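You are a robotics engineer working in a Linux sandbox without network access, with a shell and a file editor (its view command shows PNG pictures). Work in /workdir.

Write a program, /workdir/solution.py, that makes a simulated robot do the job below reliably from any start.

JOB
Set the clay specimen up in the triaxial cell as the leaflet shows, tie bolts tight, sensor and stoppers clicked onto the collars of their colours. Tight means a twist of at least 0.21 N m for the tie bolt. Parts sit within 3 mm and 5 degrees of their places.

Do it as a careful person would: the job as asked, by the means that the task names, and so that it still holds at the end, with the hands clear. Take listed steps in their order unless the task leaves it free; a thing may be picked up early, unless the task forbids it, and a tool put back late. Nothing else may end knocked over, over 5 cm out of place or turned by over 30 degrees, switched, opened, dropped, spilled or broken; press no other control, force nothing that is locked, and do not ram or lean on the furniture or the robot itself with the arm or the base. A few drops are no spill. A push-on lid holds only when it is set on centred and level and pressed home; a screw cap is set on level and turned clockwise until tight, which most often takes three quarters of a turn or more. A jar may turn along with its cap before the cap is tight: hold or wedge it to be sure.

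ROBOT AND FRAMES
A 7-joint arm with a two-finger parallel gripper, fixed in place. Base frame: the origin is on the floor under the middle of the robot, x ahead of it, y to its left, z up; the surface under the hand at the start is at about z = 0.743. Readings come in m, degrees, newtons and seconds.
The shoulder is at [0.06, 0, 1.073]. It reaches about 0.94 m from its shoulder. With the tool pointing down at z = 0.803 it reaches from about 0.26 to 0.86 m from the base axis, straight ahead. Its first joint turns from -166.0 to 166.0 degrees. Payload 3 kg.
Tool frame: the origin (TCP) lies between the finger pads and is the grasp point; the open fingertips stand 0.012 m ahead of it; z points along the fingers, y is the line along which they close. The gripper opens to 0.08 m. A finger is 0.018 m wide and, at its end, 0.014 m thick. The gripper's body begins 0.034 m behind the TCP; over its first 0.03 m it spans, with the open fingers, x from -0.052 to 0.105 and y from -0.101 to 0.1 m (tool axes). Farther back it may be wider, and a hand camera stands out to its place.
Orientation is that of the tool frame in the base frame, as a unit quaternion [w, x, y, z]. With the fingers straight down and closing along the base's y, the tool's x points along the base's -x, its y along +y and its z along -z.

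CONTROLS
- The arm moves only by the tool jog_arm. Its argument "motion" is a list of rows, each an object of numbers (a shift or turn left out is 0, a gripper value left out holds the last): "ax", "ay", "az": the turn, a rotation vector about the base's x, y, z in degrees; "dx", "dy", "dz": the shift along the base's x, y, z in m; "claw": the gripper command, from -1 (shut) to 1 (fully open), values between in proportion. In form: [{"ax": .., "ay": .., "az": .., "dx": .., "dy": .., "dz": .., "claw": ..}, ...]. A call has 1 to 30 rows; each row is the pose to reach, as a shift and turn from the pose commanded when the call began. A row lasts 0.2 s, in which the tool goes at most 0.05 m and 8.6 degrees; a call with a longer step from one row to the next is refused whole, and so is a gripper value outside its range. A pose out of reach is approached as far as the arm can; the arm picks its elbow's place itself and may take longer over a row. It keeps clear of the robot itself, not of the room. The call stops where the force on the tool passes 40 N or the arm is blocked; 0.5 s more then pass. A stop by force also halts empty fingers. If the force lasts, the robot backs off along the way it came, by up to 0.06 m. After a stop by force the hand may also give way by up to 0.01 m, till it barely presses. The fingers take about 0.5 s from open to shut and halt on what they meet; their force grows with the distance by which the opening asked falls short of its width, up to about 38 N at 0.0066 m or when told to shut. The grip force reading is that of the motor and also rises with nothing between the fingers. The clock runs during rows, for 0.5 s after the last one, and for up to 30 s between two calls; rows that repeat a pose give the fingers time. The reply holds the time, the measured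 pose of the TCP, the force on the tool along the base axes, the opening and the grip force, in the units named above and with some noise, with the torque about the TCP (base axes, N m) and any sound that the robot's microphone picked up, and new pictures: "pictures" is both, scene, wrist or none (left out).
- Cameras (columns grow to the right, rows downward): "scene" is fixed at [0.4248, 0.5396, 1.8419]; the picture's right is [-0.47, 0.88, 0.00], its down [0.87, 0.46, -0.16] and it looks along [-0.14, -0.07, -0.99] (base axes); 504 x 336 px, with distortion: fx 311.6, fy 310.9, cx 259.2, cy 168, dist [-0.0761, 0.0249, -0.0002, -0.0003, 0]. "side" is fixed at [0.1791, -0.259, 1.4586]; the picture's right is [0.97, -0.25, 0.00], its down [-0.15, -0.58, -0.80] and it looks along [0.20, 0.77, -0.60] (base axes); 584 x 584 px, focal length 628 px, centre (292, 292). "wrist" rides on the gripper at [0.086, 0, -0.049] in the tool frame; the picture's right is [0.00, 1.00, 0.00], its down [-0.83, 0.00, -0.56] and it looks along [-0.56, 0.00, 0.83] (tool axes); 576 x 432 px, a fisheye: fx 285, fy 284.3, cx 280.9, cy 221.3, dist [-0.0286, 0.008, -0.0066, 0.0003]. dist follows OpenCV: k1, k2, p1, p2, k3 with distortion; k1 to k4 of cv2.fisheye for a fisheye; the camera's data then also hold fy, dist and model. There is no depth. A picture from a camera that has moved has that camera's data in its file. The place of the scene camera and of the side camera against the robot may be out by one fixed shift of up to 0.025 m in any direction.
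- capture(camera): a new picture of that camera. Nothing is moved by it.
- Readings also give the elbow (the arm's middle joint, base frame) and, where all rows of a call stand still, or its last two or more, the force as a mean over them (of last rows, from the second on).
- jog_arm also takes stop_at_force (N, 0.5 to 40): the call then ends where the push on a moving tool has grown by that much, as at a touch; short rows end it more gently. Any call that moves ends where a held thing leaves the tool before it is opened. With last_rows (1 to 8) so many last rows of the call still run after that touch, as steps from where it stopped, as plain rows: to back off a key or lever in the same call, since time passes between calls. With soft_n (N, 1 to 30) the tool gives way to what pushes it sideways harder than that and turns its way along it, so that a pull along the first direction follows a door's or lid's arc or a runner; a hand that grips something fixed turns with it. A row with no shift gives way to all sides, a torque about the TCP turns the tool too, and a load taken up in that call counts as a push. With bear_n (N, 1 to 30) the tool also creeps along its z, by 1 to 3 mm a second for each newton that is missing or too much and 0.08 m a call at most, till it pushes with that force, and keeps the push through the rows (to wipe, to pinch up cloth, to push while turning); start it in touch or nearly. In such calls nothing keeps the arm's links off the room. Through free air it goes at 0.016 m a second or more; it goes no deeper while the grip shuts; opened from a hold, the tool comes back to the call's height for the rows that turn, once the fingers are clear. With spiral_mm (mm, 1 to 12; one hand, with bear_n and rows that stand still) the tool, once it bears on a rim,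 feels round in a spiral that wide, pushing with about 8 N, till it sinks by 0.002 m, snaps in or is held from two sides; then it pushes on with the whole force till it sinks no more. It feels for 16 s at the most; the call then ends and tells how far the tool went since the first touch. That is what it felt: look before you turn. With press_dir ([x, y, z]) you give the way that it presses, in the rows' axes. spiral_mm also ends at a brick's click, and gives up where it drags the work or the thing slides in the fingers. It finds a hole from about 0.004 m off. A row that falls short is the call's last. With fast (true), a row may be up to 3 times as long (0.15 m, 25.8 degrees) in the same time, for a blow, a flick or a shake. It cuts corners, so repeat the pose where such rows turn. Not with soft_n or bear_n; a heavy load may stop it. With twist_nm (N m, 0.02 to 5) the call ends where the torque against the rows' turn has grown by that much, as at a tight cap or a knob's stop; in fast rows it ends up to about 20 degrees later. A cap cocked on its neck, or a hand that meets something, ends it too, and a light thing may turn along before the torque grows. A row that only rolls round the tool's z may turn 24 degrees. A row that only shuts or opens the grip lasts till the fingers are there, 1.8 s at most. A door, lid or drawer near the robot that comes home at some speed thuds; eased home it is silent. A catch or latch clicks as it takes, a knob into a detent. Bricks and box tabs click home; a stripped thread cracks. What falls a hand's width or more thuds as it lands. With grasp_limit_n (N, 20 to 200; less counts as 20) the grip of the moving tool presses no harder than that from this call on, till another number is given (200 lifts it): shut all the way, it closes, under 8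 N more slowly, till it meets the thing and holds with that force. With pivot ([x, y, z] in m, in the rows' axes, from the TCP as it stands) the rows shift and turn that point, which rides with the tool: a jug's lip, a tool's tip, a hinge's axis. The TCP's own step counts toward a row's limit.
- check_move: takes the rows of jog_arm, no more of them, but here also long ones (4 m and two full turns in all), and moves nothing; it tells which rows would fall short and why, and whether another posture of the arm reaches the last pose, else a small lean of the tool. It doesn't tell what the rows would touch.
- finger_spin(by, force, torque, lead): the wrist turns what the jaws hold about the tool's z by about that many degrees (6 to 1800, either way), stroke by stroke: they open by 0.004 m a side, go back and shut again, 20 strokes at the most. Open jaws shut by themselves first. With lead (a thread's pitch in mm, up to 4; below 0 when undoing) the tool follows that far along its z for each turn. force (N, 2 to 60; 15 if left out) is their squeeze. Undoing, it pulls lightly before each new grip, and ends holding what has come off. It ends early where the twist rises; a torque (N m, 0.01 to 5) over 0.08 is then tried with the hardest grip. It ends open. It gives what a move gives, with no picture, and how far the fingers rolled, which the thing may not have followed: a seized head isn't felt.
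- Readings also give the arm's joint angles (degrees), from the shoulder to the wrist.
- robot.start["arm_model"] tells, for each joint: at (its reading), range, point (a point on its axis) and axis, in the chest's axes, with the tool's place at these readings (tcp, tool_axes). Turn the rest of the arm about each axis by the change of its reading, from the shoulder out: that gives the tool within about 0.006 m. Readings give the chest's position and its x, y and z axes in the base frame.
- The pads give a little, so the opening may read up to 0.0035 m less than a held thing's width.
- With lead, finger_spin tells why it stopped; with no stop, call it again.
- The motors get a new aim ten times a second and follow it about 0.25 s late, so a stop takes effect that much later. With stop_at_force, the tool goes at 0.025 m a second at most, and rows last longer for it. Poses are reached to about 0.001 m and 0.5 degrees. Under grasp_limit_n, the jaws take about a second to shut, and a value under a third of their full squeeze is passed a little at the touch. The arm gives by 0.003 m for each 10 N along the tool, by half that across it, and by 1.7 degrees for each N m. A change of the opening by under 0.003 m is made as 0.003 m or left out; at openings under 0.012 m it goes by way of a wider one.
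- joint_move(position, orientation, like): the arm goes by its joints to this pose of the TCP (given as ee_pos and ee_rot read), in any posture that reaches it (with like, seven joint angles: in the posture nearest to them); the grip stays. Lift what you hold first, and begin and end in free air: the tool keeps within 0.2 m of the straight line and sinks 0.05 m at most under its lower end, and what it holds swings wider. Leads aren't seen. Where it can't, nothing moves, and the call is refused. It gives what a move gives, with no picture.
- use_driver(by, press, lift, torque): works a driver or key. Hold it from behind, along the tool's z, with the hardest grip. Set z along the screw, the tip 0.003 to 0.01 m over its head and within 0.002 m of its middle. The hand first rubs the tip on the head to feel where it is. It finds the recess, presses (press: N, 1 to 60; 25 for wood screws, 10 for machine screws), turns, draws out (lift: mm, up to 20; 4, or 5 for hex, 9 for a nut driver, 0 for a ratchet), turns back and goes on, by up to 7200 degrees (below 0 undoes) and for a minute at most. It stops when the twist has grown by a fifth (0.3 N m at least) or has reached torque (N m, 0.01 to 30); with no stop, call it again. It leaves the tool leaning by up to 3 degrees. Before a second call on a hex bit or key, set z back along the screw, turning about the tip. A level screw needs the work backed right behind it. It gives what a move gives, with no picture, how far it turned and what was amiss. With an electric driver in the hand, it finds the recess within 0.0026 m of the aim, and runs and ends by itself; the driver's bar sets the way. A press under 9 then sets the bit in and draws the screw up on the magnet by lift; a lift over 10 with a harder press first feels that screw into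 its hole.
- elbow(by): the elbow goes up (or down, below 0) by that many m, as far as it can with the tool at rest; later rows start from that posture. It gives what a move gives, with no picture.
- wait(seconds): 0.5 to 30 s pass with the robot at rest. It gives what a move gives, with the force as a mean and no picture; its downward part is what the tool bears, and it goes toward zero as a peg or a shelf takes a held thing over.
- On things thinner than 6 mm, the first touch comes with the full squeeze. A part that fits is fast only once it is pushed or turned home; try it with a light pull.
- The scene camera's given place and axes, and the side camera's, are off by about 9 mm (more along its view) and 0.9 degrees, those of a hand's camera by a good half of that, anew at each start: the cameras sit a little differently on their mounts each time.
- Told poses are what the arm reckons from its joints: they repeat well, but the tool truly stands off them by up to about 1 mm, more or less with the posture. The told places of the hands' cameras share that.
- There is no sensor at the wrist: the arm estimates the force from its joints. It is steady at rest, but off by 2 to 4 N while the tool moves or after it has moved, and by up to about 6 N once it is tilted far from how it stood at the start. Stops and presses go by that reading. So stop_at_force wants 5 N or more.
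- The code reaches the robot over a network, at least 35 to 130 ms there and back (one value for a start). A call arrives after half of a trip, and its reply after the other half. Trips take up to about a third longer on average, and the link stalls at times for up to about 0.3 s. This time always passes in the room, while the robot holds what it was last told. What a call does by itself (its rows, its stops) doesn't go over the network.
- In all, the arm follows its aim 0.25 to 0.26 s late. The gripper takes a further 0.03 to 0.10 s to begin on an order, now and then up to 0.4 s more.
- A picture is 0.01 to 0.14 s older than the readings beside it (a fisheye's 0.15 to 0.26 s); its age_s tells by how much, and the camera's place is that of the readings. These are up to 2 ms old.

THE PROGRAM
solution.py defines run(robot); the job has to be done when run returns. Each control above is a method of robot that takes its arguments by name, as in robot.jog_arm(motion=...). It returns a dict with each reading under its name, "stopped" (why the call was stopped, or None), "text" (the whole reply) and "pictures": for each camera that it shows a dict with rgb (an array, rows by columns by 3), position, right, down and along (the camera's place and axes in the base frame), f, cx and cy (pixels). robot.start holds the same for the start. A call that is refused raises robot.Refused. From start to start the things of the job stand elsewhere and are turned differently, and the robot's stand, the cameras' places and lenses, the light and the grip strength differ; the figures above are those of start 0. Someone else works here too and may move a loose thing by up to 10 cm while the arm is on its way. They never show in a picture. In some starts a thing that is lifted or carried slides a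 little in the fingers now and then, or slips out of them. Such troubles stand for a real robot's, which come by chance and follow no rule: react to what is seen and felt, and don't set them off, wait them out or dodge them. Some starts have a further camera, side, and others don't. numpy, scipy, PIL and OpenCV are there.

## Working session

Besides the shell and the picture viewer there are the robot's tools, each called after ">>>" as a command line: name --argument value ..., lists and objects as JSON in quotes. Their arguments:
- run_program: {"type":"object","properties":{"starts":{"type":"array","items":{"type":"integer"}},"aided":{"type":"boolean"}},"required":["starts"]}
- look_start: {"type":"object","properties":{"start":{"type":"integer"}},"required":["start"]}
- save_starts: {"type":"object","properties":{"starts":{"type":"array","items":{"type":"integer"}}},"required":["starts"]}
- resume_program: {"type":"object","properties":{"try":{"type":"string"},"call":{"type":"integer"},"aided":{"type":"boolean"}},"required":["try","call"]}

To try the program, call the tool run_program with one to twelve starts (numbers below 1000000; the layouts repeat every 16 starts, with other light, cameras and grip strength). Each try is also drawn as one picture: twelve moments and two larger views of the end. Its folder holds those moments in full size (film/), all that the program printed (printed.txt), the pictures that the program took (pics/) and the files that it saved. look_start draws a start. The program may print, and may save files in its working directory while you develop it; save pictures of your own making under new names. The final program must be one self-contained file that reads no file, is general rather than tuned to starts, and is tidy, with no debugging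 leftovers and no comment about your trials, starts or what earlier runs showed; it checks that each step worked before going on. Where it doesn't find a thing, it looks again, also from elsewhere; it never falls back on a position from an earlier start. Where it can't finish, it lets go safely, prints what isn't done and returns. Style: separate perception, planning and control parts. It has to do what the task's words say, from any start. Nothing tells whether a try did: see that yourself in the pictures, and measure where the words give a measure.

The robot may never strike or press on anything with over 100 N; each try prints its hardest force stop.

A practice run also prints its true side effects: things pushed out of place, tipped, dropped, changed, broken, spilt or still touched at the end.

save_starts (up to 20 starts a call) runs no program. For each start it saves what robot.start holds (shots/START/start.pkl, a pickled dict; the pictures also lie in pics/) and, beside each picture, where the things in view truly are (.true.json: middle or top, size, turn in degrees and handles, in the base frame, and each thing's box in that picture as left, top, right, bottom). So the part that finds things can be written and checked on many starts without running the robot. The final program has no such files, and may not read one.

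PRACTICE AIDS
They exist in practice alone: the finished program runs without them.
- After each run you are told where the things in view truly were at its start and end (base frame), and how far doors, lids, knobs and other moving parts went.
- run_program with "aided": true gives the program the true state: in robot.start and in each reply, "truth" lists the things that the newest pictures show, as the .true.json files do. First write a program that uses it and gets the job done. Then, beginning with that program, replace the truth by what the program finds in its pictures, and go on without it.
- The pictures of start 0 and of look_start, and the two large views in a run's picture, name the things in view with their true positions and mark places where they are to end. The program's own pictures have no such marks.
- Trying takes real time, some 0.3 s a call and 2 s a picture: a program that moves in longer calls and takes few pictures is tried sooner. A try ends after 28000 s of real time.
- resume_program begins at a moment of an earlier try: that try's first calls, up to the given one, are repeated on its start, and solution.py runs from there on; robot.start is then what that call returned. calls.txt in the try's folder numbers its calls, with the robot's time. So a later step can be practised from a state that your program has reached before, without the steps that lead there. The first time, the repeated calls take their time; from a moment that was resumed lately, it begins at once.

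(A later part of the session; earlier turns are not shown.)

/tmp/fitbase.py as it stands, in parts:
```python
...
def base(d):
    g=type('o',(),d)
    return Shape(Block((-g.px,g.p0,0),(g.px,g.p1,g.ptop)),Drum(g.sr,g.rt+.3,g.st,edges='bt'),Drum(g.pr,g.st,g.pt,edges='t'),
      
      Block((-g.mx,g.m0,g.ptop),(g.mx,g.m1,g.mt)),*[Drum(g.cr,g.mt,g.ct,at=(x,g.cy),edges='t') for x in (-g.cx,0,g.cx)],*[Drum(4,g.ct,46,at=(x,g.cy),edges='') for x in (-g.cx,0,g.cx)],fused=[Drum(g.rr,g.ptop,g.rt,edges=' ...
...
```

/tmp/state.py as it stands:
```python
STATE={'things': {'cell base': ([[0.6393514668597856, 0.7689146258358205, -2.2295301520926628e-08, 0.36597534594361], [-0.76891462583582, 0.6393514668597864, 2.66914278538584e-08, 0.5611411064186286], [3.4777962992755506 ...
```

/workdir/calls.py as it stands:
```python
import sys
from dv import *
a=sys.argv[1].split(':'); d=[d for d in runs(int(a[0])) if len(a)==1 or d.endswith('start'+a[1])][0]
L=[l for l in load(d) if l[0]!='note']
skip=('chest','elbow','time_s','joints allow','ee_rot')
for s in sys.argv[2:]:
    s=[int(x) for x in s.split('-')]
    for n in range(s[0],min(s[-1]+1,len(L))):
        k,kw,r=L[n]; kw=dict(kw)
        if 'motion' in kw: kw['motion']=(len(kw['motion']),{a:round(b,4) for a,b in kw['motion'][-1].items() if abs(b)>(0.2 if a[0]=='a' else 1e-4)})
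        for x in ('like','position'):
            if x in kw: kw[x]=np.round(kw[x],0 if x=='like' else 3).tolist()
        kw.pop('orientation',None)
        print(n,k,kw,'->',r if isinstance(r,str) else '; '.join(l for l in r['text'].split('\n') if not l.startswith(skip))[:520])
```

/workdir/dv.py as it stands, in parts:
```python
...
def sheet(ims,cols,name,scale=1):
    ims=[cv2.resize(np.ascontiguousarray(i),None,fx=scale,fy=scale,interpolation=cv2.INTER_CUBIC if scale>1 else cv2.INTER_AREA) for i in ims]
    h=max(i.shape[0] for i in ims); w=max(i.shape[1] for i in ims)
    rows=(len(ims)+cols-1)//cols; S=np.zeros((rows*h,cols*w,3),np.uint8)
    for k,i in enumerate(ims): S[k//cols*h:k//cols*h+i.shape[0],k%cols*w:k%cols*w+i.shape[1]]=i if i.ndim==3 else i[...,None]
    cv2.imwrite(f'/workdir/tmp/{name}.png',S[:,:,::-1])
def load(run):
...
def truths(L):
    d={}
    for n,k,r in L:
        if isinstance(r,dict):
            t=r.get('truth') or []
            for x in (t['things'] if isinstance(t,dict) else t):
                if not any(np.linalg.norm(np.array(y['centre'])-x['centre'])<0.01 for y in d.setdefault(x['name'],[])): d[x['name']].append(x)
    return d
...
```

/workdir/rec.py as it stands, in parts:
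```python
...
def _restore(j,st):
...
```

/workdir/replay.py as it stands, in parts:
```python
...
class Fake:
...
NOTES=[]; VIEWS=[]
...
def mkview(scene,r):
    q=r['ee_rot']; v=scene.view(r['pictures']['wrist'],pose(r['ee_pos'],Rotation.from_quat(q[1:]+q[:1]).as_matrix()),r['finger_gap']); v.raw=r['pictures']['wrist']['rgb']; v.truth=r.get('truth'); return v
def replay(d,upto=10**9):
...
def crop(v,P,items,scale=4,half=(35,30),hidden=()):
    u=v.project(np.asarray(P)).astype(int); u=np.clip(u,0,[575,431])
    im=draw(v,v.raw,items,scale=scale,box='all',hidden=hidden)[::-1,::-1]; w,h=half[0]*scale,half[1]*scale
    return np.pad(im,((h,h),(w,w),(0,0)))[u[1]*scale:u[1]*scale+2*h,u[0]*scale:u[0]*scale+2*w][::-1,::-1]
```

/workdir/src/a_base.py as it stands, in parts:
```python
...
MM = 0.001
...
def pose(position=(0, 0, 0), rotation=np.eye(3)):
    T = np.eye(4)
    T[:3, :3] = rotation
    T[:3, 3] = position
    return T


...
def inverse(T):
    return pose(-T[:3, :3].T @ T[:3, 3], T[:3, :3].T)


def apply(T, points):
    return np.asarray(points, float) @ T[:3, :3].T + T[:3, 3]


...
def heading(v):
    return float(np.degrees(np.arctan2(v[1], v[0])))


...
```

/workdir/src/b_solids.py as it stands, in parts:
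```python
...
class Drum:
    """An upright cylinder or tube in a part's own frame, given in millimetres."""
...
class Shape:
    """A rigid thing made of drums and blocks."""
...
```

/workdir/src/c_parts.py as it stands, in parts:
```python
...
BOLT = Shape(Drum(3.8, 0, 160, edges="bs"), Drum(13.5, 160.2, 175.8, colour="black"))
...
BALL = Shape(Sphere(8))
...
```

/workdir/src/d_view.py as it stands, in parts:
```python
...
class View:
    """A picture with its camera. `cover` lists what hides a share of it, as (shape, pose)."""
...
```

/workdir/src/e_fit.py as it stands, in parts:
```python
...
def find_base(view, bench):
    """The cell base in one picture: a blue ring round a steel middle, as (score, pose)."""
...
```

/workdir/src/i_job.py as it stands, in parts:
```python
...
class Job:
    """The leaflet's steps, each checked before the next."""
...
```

View /workdir/tmp/a.png

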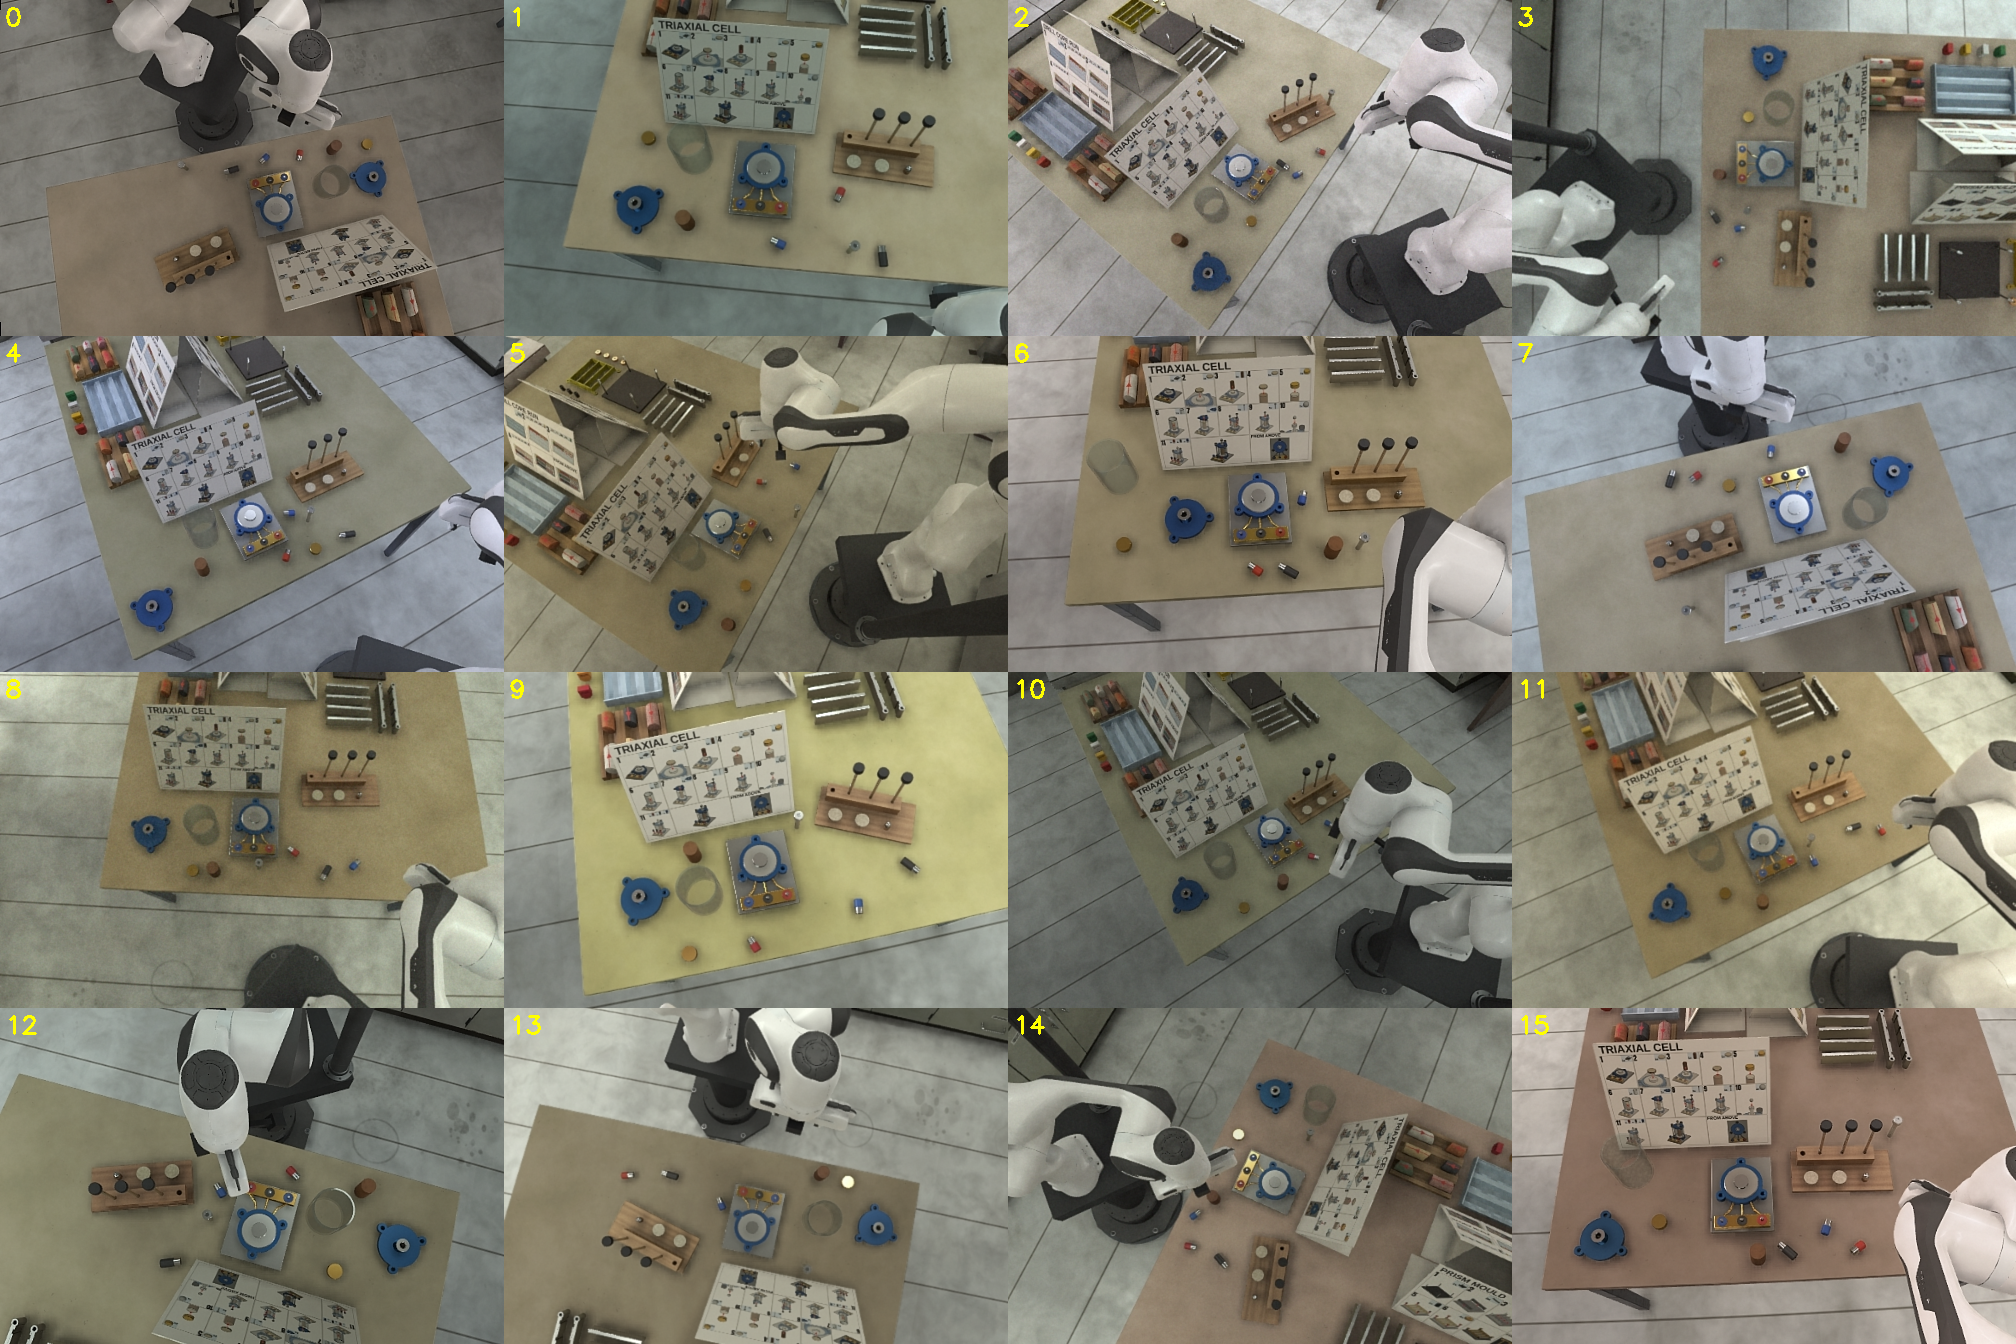

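```bash
cd /workdir && cat /tmp/t.py; echo ------; cat /tmp/g.py; echo -----; cat /tmp/k.py | head -30; python3 calls.py 12 150-175 | cut -c1-600 | grep -A1 -B1 spin
```

```text
exec(open('replay.py').read())
src=open('rec.py').read(); exec(src[src.index('def _things'):])
j=replay('runs/012_start0',271)
open('/tmp/state.py','w').write('STATE=%r\n'%_dump(j))
------
import sys; sys.path.insert(0,'/workdir')
from dv import *
L=pickle.load(open('runs/003_start0/log.pkl','rb'))
c=Cam(L[0]['pictures']['wrist'])
f=lambda u,v,z:(Rot.from_euler('z',50,degrees=True).apply(c.on_plane([575-u/1.7,431-v/1.7],z)-[0.35,0.548,0])*1000).round(1)[:2]
for n,u,v,z in (('lugL',355,436,.773),('lugR',620,436,.773),('lugB',490,270,.773),('lugLo',327,436,.773),('ringL',361,385,.773),('ringR',615,385,.773),('spL',384,375,.777),('spR',591,375,.777),('ped',487,353,.789),('cL',344,610,.775),('cM',485,619,.775),('cMl',447,619,.775),('cR',628,612,.775),('m1',301,567,.774),('m2',674,568,.774),('m3',682,646,.774),('m4',292,642,.774),('p1',287,655,.755),('p2',690,660,.755),('p3',630,271,.755),('p4',353,271,.755)): print(n,f(u,v,z))
-----
exec(open('src/a_base.py').read()); exec(open('src/kin.py').read())
import pickle,time
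s=pickle.load(open('shots/0/start.pkl','rb')); K=Kinematics(s)
L=pickle.load(open('runs/003_start0/log.pkl','rb'))
for l in L[::4]:
    r=l['prev']; T=K.forward(np.array(r['joint angles']))[0]; print((T[:3,3]-r['ee_pos']).round(4))
for r in (.45,.5,.55,.6):
  for pitch in (25,35,45):
    G=pose([0.06+r,0,0.8],hand_rotation(0,pitch)); t=time.time(); q=K.upright_posture(G); print(r,pitch,None if q is None else q.round(), round(time.time()-t,4))
    if pitch==45:
      for q3 in (20,40,60):
        q=K.solve(G,[-q3,30,q3,120,-100,30,80],True); q2=K.solve(G,[q3,30,-q3,120,100,30,-80],True); print('    ',None if q is None else q.round(),None if q2 is None else q2.round())
```

```bash
cd /workdir && grep -n spin runs/012_start0/calls.txt | head -4; python3 - <<'E'
from dv import *
L=[l for l in load(12) if l[0]!='note']
for n,(k,kw,r) in enumerate(L):
    if k=='finger_spin' and n<210: print(n,kw,r['text'],[k for k in r if k not in L[0][2]]); print(L[n-1][2]['joint angles'])
E
python3 rep.py 12 | cut -c1-150 | tail -75
```

```text
183:183 394.7 s finger_spin
185:185 455.6 s finger_spin
187:187 484.4 s finger_spin
212:212 584.8 s finger_spin
183 {'by': 1800, 'force': 20, 'torque': 0.3, 'lead': 1.25} time_s: 394.7
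ee_pos: [0.4136, 0.6014, 0.9381]
ee_rot: [0.005, 0.471, 0.882, -0.016]
ft_force: [0.3, -1.8, 1.9]
mean force: [0.24, -1.78, 1.81]
wrist_torque: [0.27, -0.01, -0.06]
finger_gap: 0.0432
gripper_force: 0.1
joint angles: [65.3, 35.1, -7.0, 87.6, 3.9, 59.4, 113.7]
elbow: [0.1729, 0.2221, 1.2849]
chest position: [0.0, -0.0001, 1.073]
chest axes: [[1.0, 0.0, 0.0], [0.0, 1.0, 0.0], [0.0, 0.0, 1.0]]
fingers rolled: 1170.0
strokes: 7 ['mean force', 'fingers rolled', 'strokes']
[56.7, 34.3, 3.8, 88.1, -3.6, 59.4, -152.3]
185 {'by': 1800, 'force': 20, 'torque': 0.3, 'lead': 1.25} time_s: 455.6
ee_pos: [0.4143, 0.6006, 0.9332]
ee_rot: [0.003, 0.397, 0.918, -0.012]
ft_force: [0.5, 0.5, 0.8]
mean force: [0.51, 0.24, 0.81]
wrist_torque: [0.02, 0.07, -0.05]
finger_gap: 0.0423
gripper_force: 0.1
joint angles: [60.0, 34.8, -0.4, 88.7, -0.4, 57.8, 106.6]
elbow: [0.1849, 0.2137, 1.2848]
chest position: [0.0, -0.0001, 1.073]
chest axes: [[1.0, 0.0, 0.0], [0.0, 1.0, 0.0], [0.0, 0.0, 1.0]]
fingers rolled: 890.0
strokes: 6 ['mean force', 'fingers rolled', 'strokes']
[65.3, 35.1, -7.0, 87.6, 3.9, 59.4, 113.7]
187 {'by': 1800, 'force': 20, 'torque': 0.3, 'lead': 1.25} time_s: 484.4
ee_pos: [0.4143, 0.601, 0.9326]
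ee_rot: [-0.003, -0.019, 1.0, -0.009]
ft_force: [-0.8, 0.0, 0.1]
mean force: [-0.7, 0.0, -0.02]
wrist_torque: [0.04, -0.11, -0.08]
finger_gap: 0.042
gripper_force: 0.2
joint angles: [52.7, 35.1, 8.5, 88.8, -6.0, 57.6, 60.7]
elbow: [0.2011, 0.205, 1.2848]
chest position: [0.0, -0.0001, 1.073]
chest axes: [[1.0, 0.0, 0.0], [0.0, 1.0, 0.0], [0.0, 0.0, 1.0]]
fingers rolled: 141.0
strokes: 3
stopped: the twist at the wrist rose to the torque asked for ['mean force', 'fingers rolled', 'strokes']
[60.0, 34.8, -0.4, 88.7, -0.4, 57.8, 106.6]
159 t285 c63 in hand cell head err [-0.6  0.2 -0.7] tilt 0.1/0 yaw 0.3 0.821 moved [ 0.  -0.1 -0. ] 0.2
162 t290 c63 confirm cell head err [-0.8  0.5 -1.1] tilt 0.0/0 yaw 0.3 0.783
162 t290 c63 plan tie bolt 1  [345   0   0] [40. 41.  0. 80.  0. 59. 55.]
165 t296 c64 confirm tie bolt 1 err [-1.1  0.4 -1.3] tilt 2.3/1 0.774
167 t299 c64 confirm tie bolt 1 err [-1.3  0.3 -1.3] tilt 2.2/1 0.764
169 t302 c64 gap tie bolt 1  0.0273 37.4
170 t304 c64 plan tie bolt 1  [  60.   36.   -0.   88.   -0.   58. -154.]
174 t314 c65 in hand tie bolt 1 err [ 0.6  0.6 -1.1] tilt 0.6/1 0.617 moved [ 0.4  0.1 -0. ] 0.4
176 t316 c65 in hand tie bolt 1 err [ 0.8 -0.1 -0.7] tilt 0.3/1 0.606 moved [-0.9 -0.6  0. ] 0.4
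178 t318 c65 in hand tie bolt 1 err [-0.3  0.1 -1.3] tilt 1.0/1 0.63 moved [-1.4 -1.   0.1] 0.6
180 t327 c65 down tie bolt 1  [-0.2 -0.5 14.7] stopped in row 10: the force on the tool changed by as much as was asked; the commanded pose now lies o
181 t328 c65 in hand tie bolt 1 err [-0.9 -0.9 -0.7] tilt 0.3/0 0.478 moved [-0.7  0.2 -0. ] 0.3
183 t394 c65 spin tie bolt 1  [ 0.4  0.3 10.3] None
185 t455 c65 spin tie bolt 1  [ 1.1 -0.5  5.4] None
187    STOP finger_spin the twist at the wrist rose to the torque asked for
187 t484 c65 spin tie bolt 1  [ 1.1 -0.1  4.8] the twist at the wrist rose to the torque asked for
190 t487 c65 confirm tie bolt 1 err [ 7.5  1.5 -7.4] tilt 0.6/0 0.581
190 t487 c66 plan tie bolt 2  [345   0   0] [35. 43.  0. 75.  0. 61. 50.]
193 t493 c66 confirm tie bolt 2 err [-2.5 -0.3 -1.3] tilt 3.1/1 0.791
195 t497 c66 confirm tie bolt 2 err [-0.9 -0.1 -1.3] tilt 2.2/1 0.779
197 t500 c66 gap tie bolt 2  0.0273 37.8
198 t502 c66 plan tie bolt 2  [ 70.  23.  -3. 109.  -1.  46.  94.]
203 t509 c67 in hand tie bolt 2 err [-0.8  0.1 -1.3] tilt 0.1/1 0.622 moved [-0.3  0.5 -0. ] 0.1
205 t511 c67 in hand tie bolt 2 err [-0.9  0.6 -1.2] tilt 0.2/1 0.637 moved [-0.5  0.2 -0. ] 0.2
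207 t513 c67 in hand tie bolt 2 err [-0.5  0.5 -0.6] tilt 0.1/1 0.653 moved [0.1 0.  0. ] 0.0
209 t522 c67 down tie bolt 2  [ 0.7  0.7 18.9] stopped in row 10: the force on the tool changed by as much as was asked; the commanded pose now lies o
210 t523 c67 in hand tie bolt 2 err [-1.7  1.  -0.6] tilt 0.6/2 0.475 moved [-0.6  1.4 -0. ] 0.6
212 t584 c67 spin tie bolt 2  [ 0.1  0.8 15.9] None
214 t646 c67 spin tie bolt 2  [ 0.9  0.6 12.4] None
216    STOP finger_spin the twist at the wrist rose to the torque asked for
216 t717 c67 spin tie bolt 2  [0.5 1.  8.9] the twist at the wrist rose to the torque asked for
219 t720 c67 confirm tie bolt 2 err [-7.1  3.6 -8.4] tilt 0.6/0 0.617
219 t720 c68 plan tie bolt 3  [30  0  0] [31. 48.  0. 68.  0. 65.  1.]
226 t729 c68 confirm tie bolt 3 err [-1.  -0.2 -1.3] tilt 2.3/1 0.798
228 t732 c68 confirm tie bolt 3 err [-1.  -0.1 -1.3] tilt 2.3/1 0.782
230 t735 c68 gap tie bolt 3  0.027 37.7
231 t737 c68 plan tie bolt 3  [ 56.  17.   1. 119.   2.  43. -38.]
235 t744 c68 in hand tie bolt 3 err [-0.3 -1.4 -0.7] tilt 0.6/1 0.612 moved [-0.4 -1.6 -0.1] 0.7
237 t746 c69 in hand tie bolt 3 err [-0.4 -1.  -1.3] tilt 0.3/2 0.601 moved [-0.2  0.8  0. ] 0.3
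239 t748 c69 in hand tie bolt 3 err [-0.4 -1.8 -1.6] tilt 0.9/1 0.615 moved [ 0.1 -1.6 -0.1] 0.6
241 t757 c69 down tie bolt 3  [-0.3  0.6 14.6] stopped in row 10: the force on the tool changed by as much as was asked; the commanded pose now lies o
242 t758 c69 in hand tie bolt 3 err [-0.6  0.4 -1.2] tilt 0.7/0 0.553 moved [ 0.1 -1.1 -0.1] 0.6
244 t822 c69 spin tie bolt 3  [-0.1  0.5 10. ] None
246 t883 c69 spin tie bolt 3  [-0.1  0.3  6.8] None
248    STOP finger_spin the twist at the wrist rose to the torque asked for
248 t924 c69 spin tie bolt 3  [-0.1  0.3  6.3] the twist at the wrist rose to the torque asked for
251 t928 c69 confirm tie bolt 3 err [-3.3  5.6 -7.4] tilt 0.7/0 0.763
251 t928 c70 plan loading piston  [30  0  0] [ 33.   6.   0. 158.   0.  16.   3.]
255 t934 c70 confirm loading piston err [ 0.4  0.3 -0.7] tilt 0.0/0 0.747
257 t938 c70 confirm loading piston err [ 0.3  0.4 -0.6] tilt 0.0/0 0.785
259 t941 c70 gap loading piston  0.0235 37.9
260 t942 c70 plan loading piston  [ 61.  21.   0. 104.   0.  55. -54.]
265 t950 c70 in hand loading piston err [-0.7  0.  -0.6] tilt 0.2/0 0.813 moved [-0.2 -0.   0. ] 0.2
267 t953 c70 in hand loading piston err [-0.5 -0.4 -1.1] tilt 0.3/0 0.77 moved [ 0.1 -0.2  0. ] 0.1
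269 t954 c70 in hand loading piston err [-0.6 -0.2 -1.3] tilt 0.3/0 0.772 moved [0.1 0.  0. ] 0.0
270 t956 c70 down loading piston  [-0.8  0.5 43.5] stopped in row 5: the force on the tool changed by as much as was asked; the commanded pose now lie
271 t957 c71 in hand loading piston err [-0.3 -0.6 -0.5] tilt 0.3/0 0.808 moved [-0.1 -0.4  0. ] 0.3
273 t960 c71 confirm loading piston err [ -4.7  -4.4 -44.3] tilt 0.0/0 0.0136
273 t960 c71 plan steel ball  [60  0  0] [ 29.  49.   0.  90.   0.  42. -31.]
277 t966 c71 confirm steel ball err [-2.2 -0.3 -0.7] tilt 0.0/0 0.637
279 t969 c71 confirm steel ball err [-0.6 -0.5 -0.7] tilt 0.0/0 0.643
281 t972 c71 gap steel ball  0.0145 37.9
282 t973 c71 plan steel ball  [  61.   20.   -0.  103.   -0.   57. -152.]
286 t980 c72 in hand steel ball err [-0.4  0.  -0.2] tilt 0.5/0 0.527 moved [-0.2 -0.4 -0. ] 0.1
288 t982 c72 in hand steel ball err [-0.6  0.1 -0.8] tilt 0.4/7 0.396 moved [ 0.1 -0.  -0. ] 0.1
290 t984 c72 in hand steel ball err [ 0.1 -0.2 -0.5] tilt 0.2/6 0.475 moved [ 0.2 -0.1 -0. ] 0.1
291 t986 c72 down steel ball  [ 1.  -0.3 -0. ] None [1.8, 1.2, 2.9] None
292 t987 c72 in hand steel ball err [ 0.3 -0.3 -0.6] tilt 0.2/6 0.526 moved [ 0.  -0.1 -0. ] 0.0
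295 t991 c72 confirm steel ball err [-120.7  -18.9  235.6] tilt 0.0/118 0.113
295 t991 c73 plan blue stopper  [161. -48.   0.] [ 84.  33.  -0. 128. -63.  55. -23.]
301 t1001 c73 confirm blue stopper err [ 0.3  0.1 -1.3] tilt 90.0/90 0.658
303 t1004 c73 confirm blue stopper err [ 0.3 -0.1 -1.2] tilt 90.0/90 0.696
305 t1007 c73 gap blue stopper  0.0209 38.2
306 t1008 c73 plan blue stopper  [134.  53. -57. 135. -16.  -7.  88.]
311    REFUSED joint_move it found no way there; nothing moved
```

```bash
cd /workdir && cat > /tmp/t2.py <<'E'
exec(open('replay.py').read())
j=replay('runs/012_start0',45)
S=j.scene
d=json.load(open('shots/0/pics/000_scene.true.json'))['things']
for t in [S.base,S.holder,S.leaflet]+S.parts[-3:]+S.kinds['head']:
    x=[x for x in d if x['name']==t.name][0]
    print(t.name,(apply(inverse(t.pose),x['centre'])/MM).round(1),'hx',round(heading(t.pose[:3,0])),'hz',round(heading(t.pose[:3,2])),x['yaw'],x['tilt'],{k:v for k,v in x.items() if k not in('name','centre','yaw','tilt','box')})
print([x['name'] for x in d])
E
python3 /tmp/t2.py
```

```text
cell base [ -0.1 -20.7  23.4] hx -50 hz 130 -50.0 0 {'size': [0.16, 0.207, 0.046], 'foot_top_z': [0.743, 0.789]}Traceback (most recent call last):
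  File "/tmp/t2.py", line 6, in <module>
    x=[x for x in d if x['name']==t.name][0]
      ~~~~~~~~~~~~~~~~~~~~~~~~~~~~~~~~~~~^^^
IndexError: list index out of range
```

```bash
cd /workdir && cat > /tmp/t2.py <<'E'
exec(open('replay.py').read())
def alltruth(s):
    out=[]
    for f in glob.glob(f'shots/{s}/pics/*.true.json'):
        for x in json.load(open(f))['things']:
            if not any(y['name']==x['name'] and np.linalg.norm(np.subtract(x['centre'],y['centre']))<.005 for y in out): out.append(x)
    return out
from collections import Counter
for s in range(32): print(s,len(alltruth(s)),[n for n in Counter(x['name'] for x in alltruth(s)) if 'leaf' in n or 'hold' in n],end='; ')
j=replay('runs/012_start0',45)
S=j.scene
tr=truths(load(12)[:45])
print(list(tr))
for t in [S.base,S.holder,S.leaflet]+S.parts[-3:]+S.kinds['head']:
    x=tr[t.name][0]
    print(t.name,(apply(inverse(t.pose),x['centre'])/MM).round(1),'hx',round(heading(t.pose[:3,0])),'hz',round(heading(t.pose[:3,2])),x['yaw'],x['tilt'],{k:v for k,v in x.items() if k not in('name','centre','yaw','tilt','box')})
E
python3 /tmp/t2.py
```

```text
0 15 []; 1 14 []; 2 14 []; 3 14 []; 4 14 []; 5 16 ['parts holder']; 6 14 []; 7 15 []; 8 14 []; 9 14 []; 10 15 []; 11 14 []; 12 16 ['parts holder']; 13 15 []; 14 15 []; 15 15 ['parts holder']; 16 14 []; 17 14 []; 18 15 []; 19 16 ['leaflet']; 20 14 []; 21 14 []; 22 14 []; 23 15 []; 24 14 []; 25 14 []; 26 15 ['parts holder']; 27 14 []; 28 16 ['leaflet']; 29 16 ['parts holder']; 30 15 []; 31 14 []; ['porous disc', 'clay specimen', 'top platen', 'cell wall', 'cell head', 'loading piston', 'steel ball', 'tie bolt', 'blue stopper', 'pressure sensor', 'red stopper', 'cell base', 'leaflet', 'parts holder']
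cell base [ -0.1 -20.7  23.4] hx -50 hz 130 -50.0 0 {'size': [0.16, 0.207, 0.046], 'foot_top_z': [0.743, 0.789]}
parts holder [-0.4  0.4 23.2] hx -39 hz 120 -39.0 0 {'size': [0.27, 0.12, 0.045], 'foot_top_z': [0.743, 0.788]}
leaflet [  0.2  96.6 133.2] hx -48 hz 74 -48.0 0 {'size': [0.42, 0.193, 0.265], 'foot_top_z': [0.743, 1.008]}
blue stopper [-1.3 -0.  18.8] hx -19 hz 161 -19.0 90 {'size': [0.022, 0.022, 0.038], 'foot_top_z': [0.743, 0.765]}
pressure sensor [-1.3 -0.9 26.4] hx -45 hz 135 -45.0 90 {'size': [0.022, 0.022, 0.052], 'foot_top_z': [0.743, 0.765]}
red stopper [-1.3 -0.7 18.5] hx 15 hz -165 16.0 90 {'size': [0.022, 0.022, 0.038], 'foot_top_z': [0.743, 0.765]}
cell head [ 9.1 -5.4 22.2] hx 81 hz 10 -39.0 0 {'size': [0.132, 0.13, 0.042], 'foot_top_z': [0.743, 0.785]}
```

```bash
cd /workdir && cat > /tmp/t3.py <<'E'
exec(open('replay.py').read())
from collections import Counter
c=Counter()
for f in glob.glob('shots/*/pics/000_scene.true.json'):
    for x in json.load(open(f))['things']: c[x['name'],round(x['tilt']/30)*30]+=1
print(sorted(c.items()))
o=[]
for s in sorted(map(int,[d.split('/')[1] for d in glob.glob('shots/*')])):
    st=pickle.load(open(f'shots/{s}/start.pkl','rb')); sc,T=find_base(View(st['pictures']['scene']),.743)
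    x=[x for x in json.load(open(f'shots/{s}/pics/000_scene.true.json'))['things'] if x['name']=='cell base']
    o.append('%d:%.2f/%s'%(s,sc,round(1000*np.linalg.norm((apply(T,[0,-.021,.023])-x[0]['centre'])[:2])) if x else '?'))
print(*o)
j=replay('runs/012_start0',252)
V={v.call:v for v in VIEWS}
N=[n for n in NOTES if 'bolt 1' in n[1] and n[2] is not None]
ims=[]
for call,n in zip((165,167,174,178),(N[0],N[1],N[2],N[4])):
    ims.append(crop(V[call],apply(n[2],[0,0,.125]),[(BOLT,n[2])],3,(60,130)))
ims.append(crop(V[190],apply(j.scene.base.pose,[0,.062,.14]),[(BOLT,j.scene.base.pose@pose([0,.062,.0186]))],3,(60,130)))
sheet(ims,5,'a')
E
python3 /tmp/t3.py
```

```text
[(('blue stopper', 90), 36), (('cell base', 0), 14), (('cell head', 0), 36), (('cell wall', 0), 36), (('clay specimen', 0), 36), (('leaflet', 0), 2), (('loading piston', 0), 36), (('parts holder', 0), 6), (('porous disc', 0), 72), (('pressure sensor', 90), 36), (('red stopper', 90), 36), (('steel ball', 0), 36), (('tie bolt', 0), 108), (('top platen', 0), 36)]
0:0.74/15 1:0.74/? 2:0.60/? 3:0.68/? 4:0.71/? 5:0.60/10 6:0.74/? 7:0.76/22 8:0.62/? 9:0.76/? 10:0.60/18 11:0.67/? 12:0.77/5 13:0.79/14 14:0.73/15 15:0.76/? 16:0.64/? 17:0.65/? 18:0.64/13 19:0.71/21 20:0.72/? 21:0.64/? 22:0.68/? 23:0.26/3 24:0.46/? 25:0.68/? 26:0.62/? 27:0.70/? 28:0.69/29 29:0.70/15 30:0.72/10 31:0.66/? 42:0.65/22 58:0.70/? 1005:0.61/? 500012:0.77/?
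```

View /workdir/tmp/a.png

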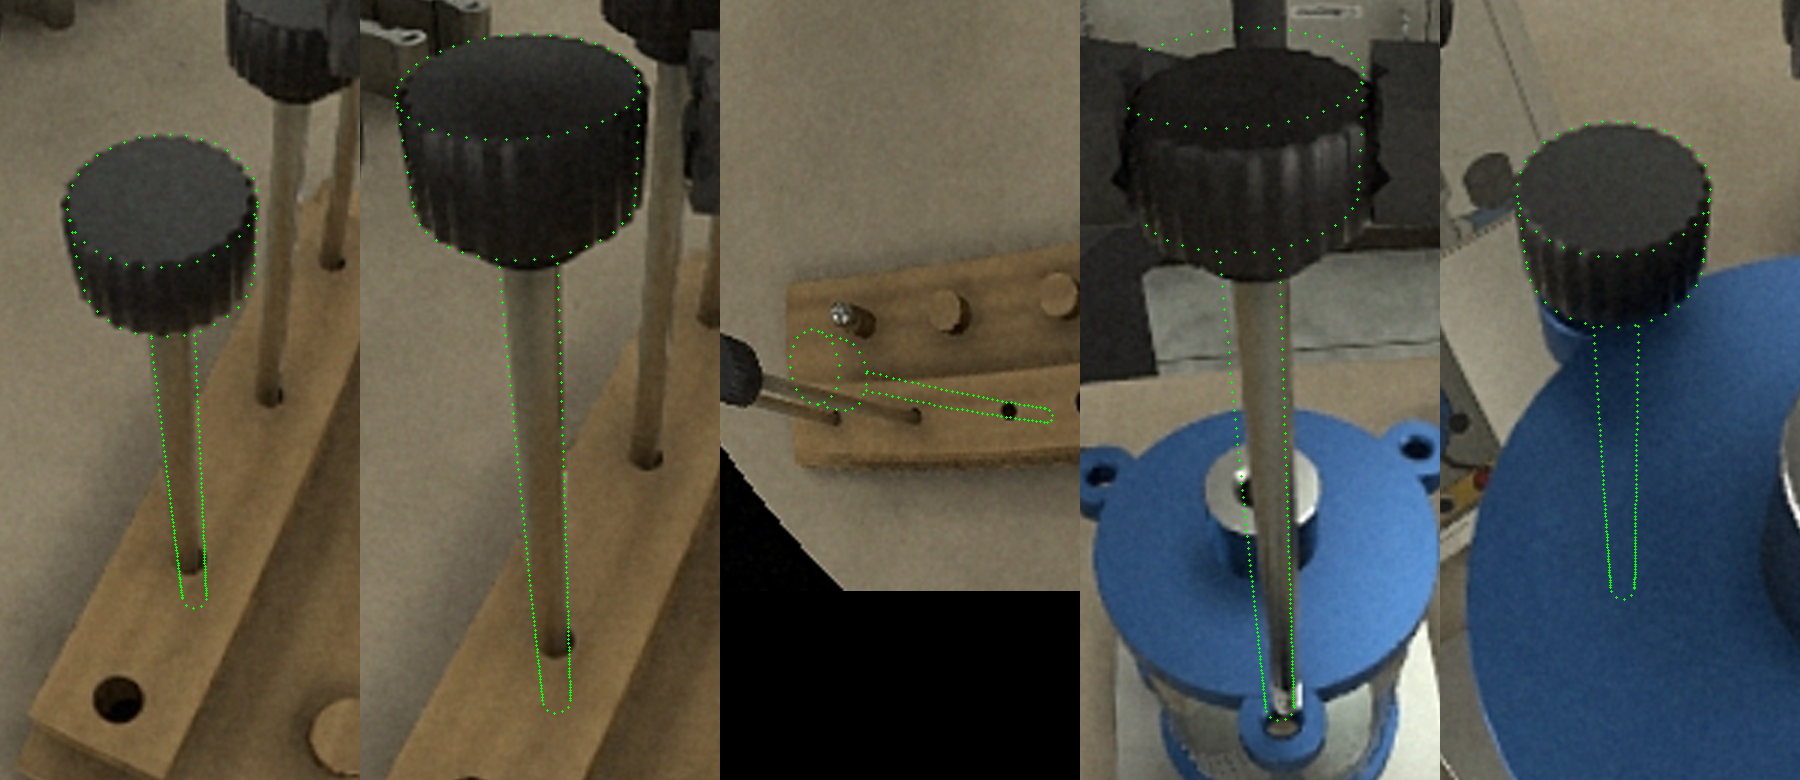

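```bash
cd /workdir && cat > /tmp/t3.py <<'E'
exec(open('replay.py').read())
src=open('rec.py').read(); exec(src[src.index('def _things'):]); exec(open('/tmp/state.py').read())
LL=load(12); L=[]; N={}
for l in LL:
    if l[0]=='note': N[len(L)-1]=l[2] if l[2][2] is not None else N.get(len(L)-1)
    else: L.append(l)
j=Job(Fake(LL,0)); _restore(j,STATE); S=j.scene
B2=Shape(Drum(3.9,1.2,152.6,edges='s'),Drum(3.2,0,1.2,edges='b'),Drum(8.5,152.6,160,edges='b'),Drum(13.8,160.4,175,colour='black',edges='bs'),Drum(13.3,175,175.9,edges='t'))
ims=[];im2=[]
for c in (174,176,178,203,205,207,235,237,239):
    v=mkview(S,L[c][2]); T=N[c][2]
    ims.append(crop(v,apply(T,[0,0,.008]),[(BOLT,T)],7,(14,22)))
    im2.append(crop(v,apply(T,[0,0,.008]),[(BALL,pose())],7,(14,22)))
sheet(ims+im2,9,'a')
E
python3 /tmp/t3.py
```

```text
(no output)
```

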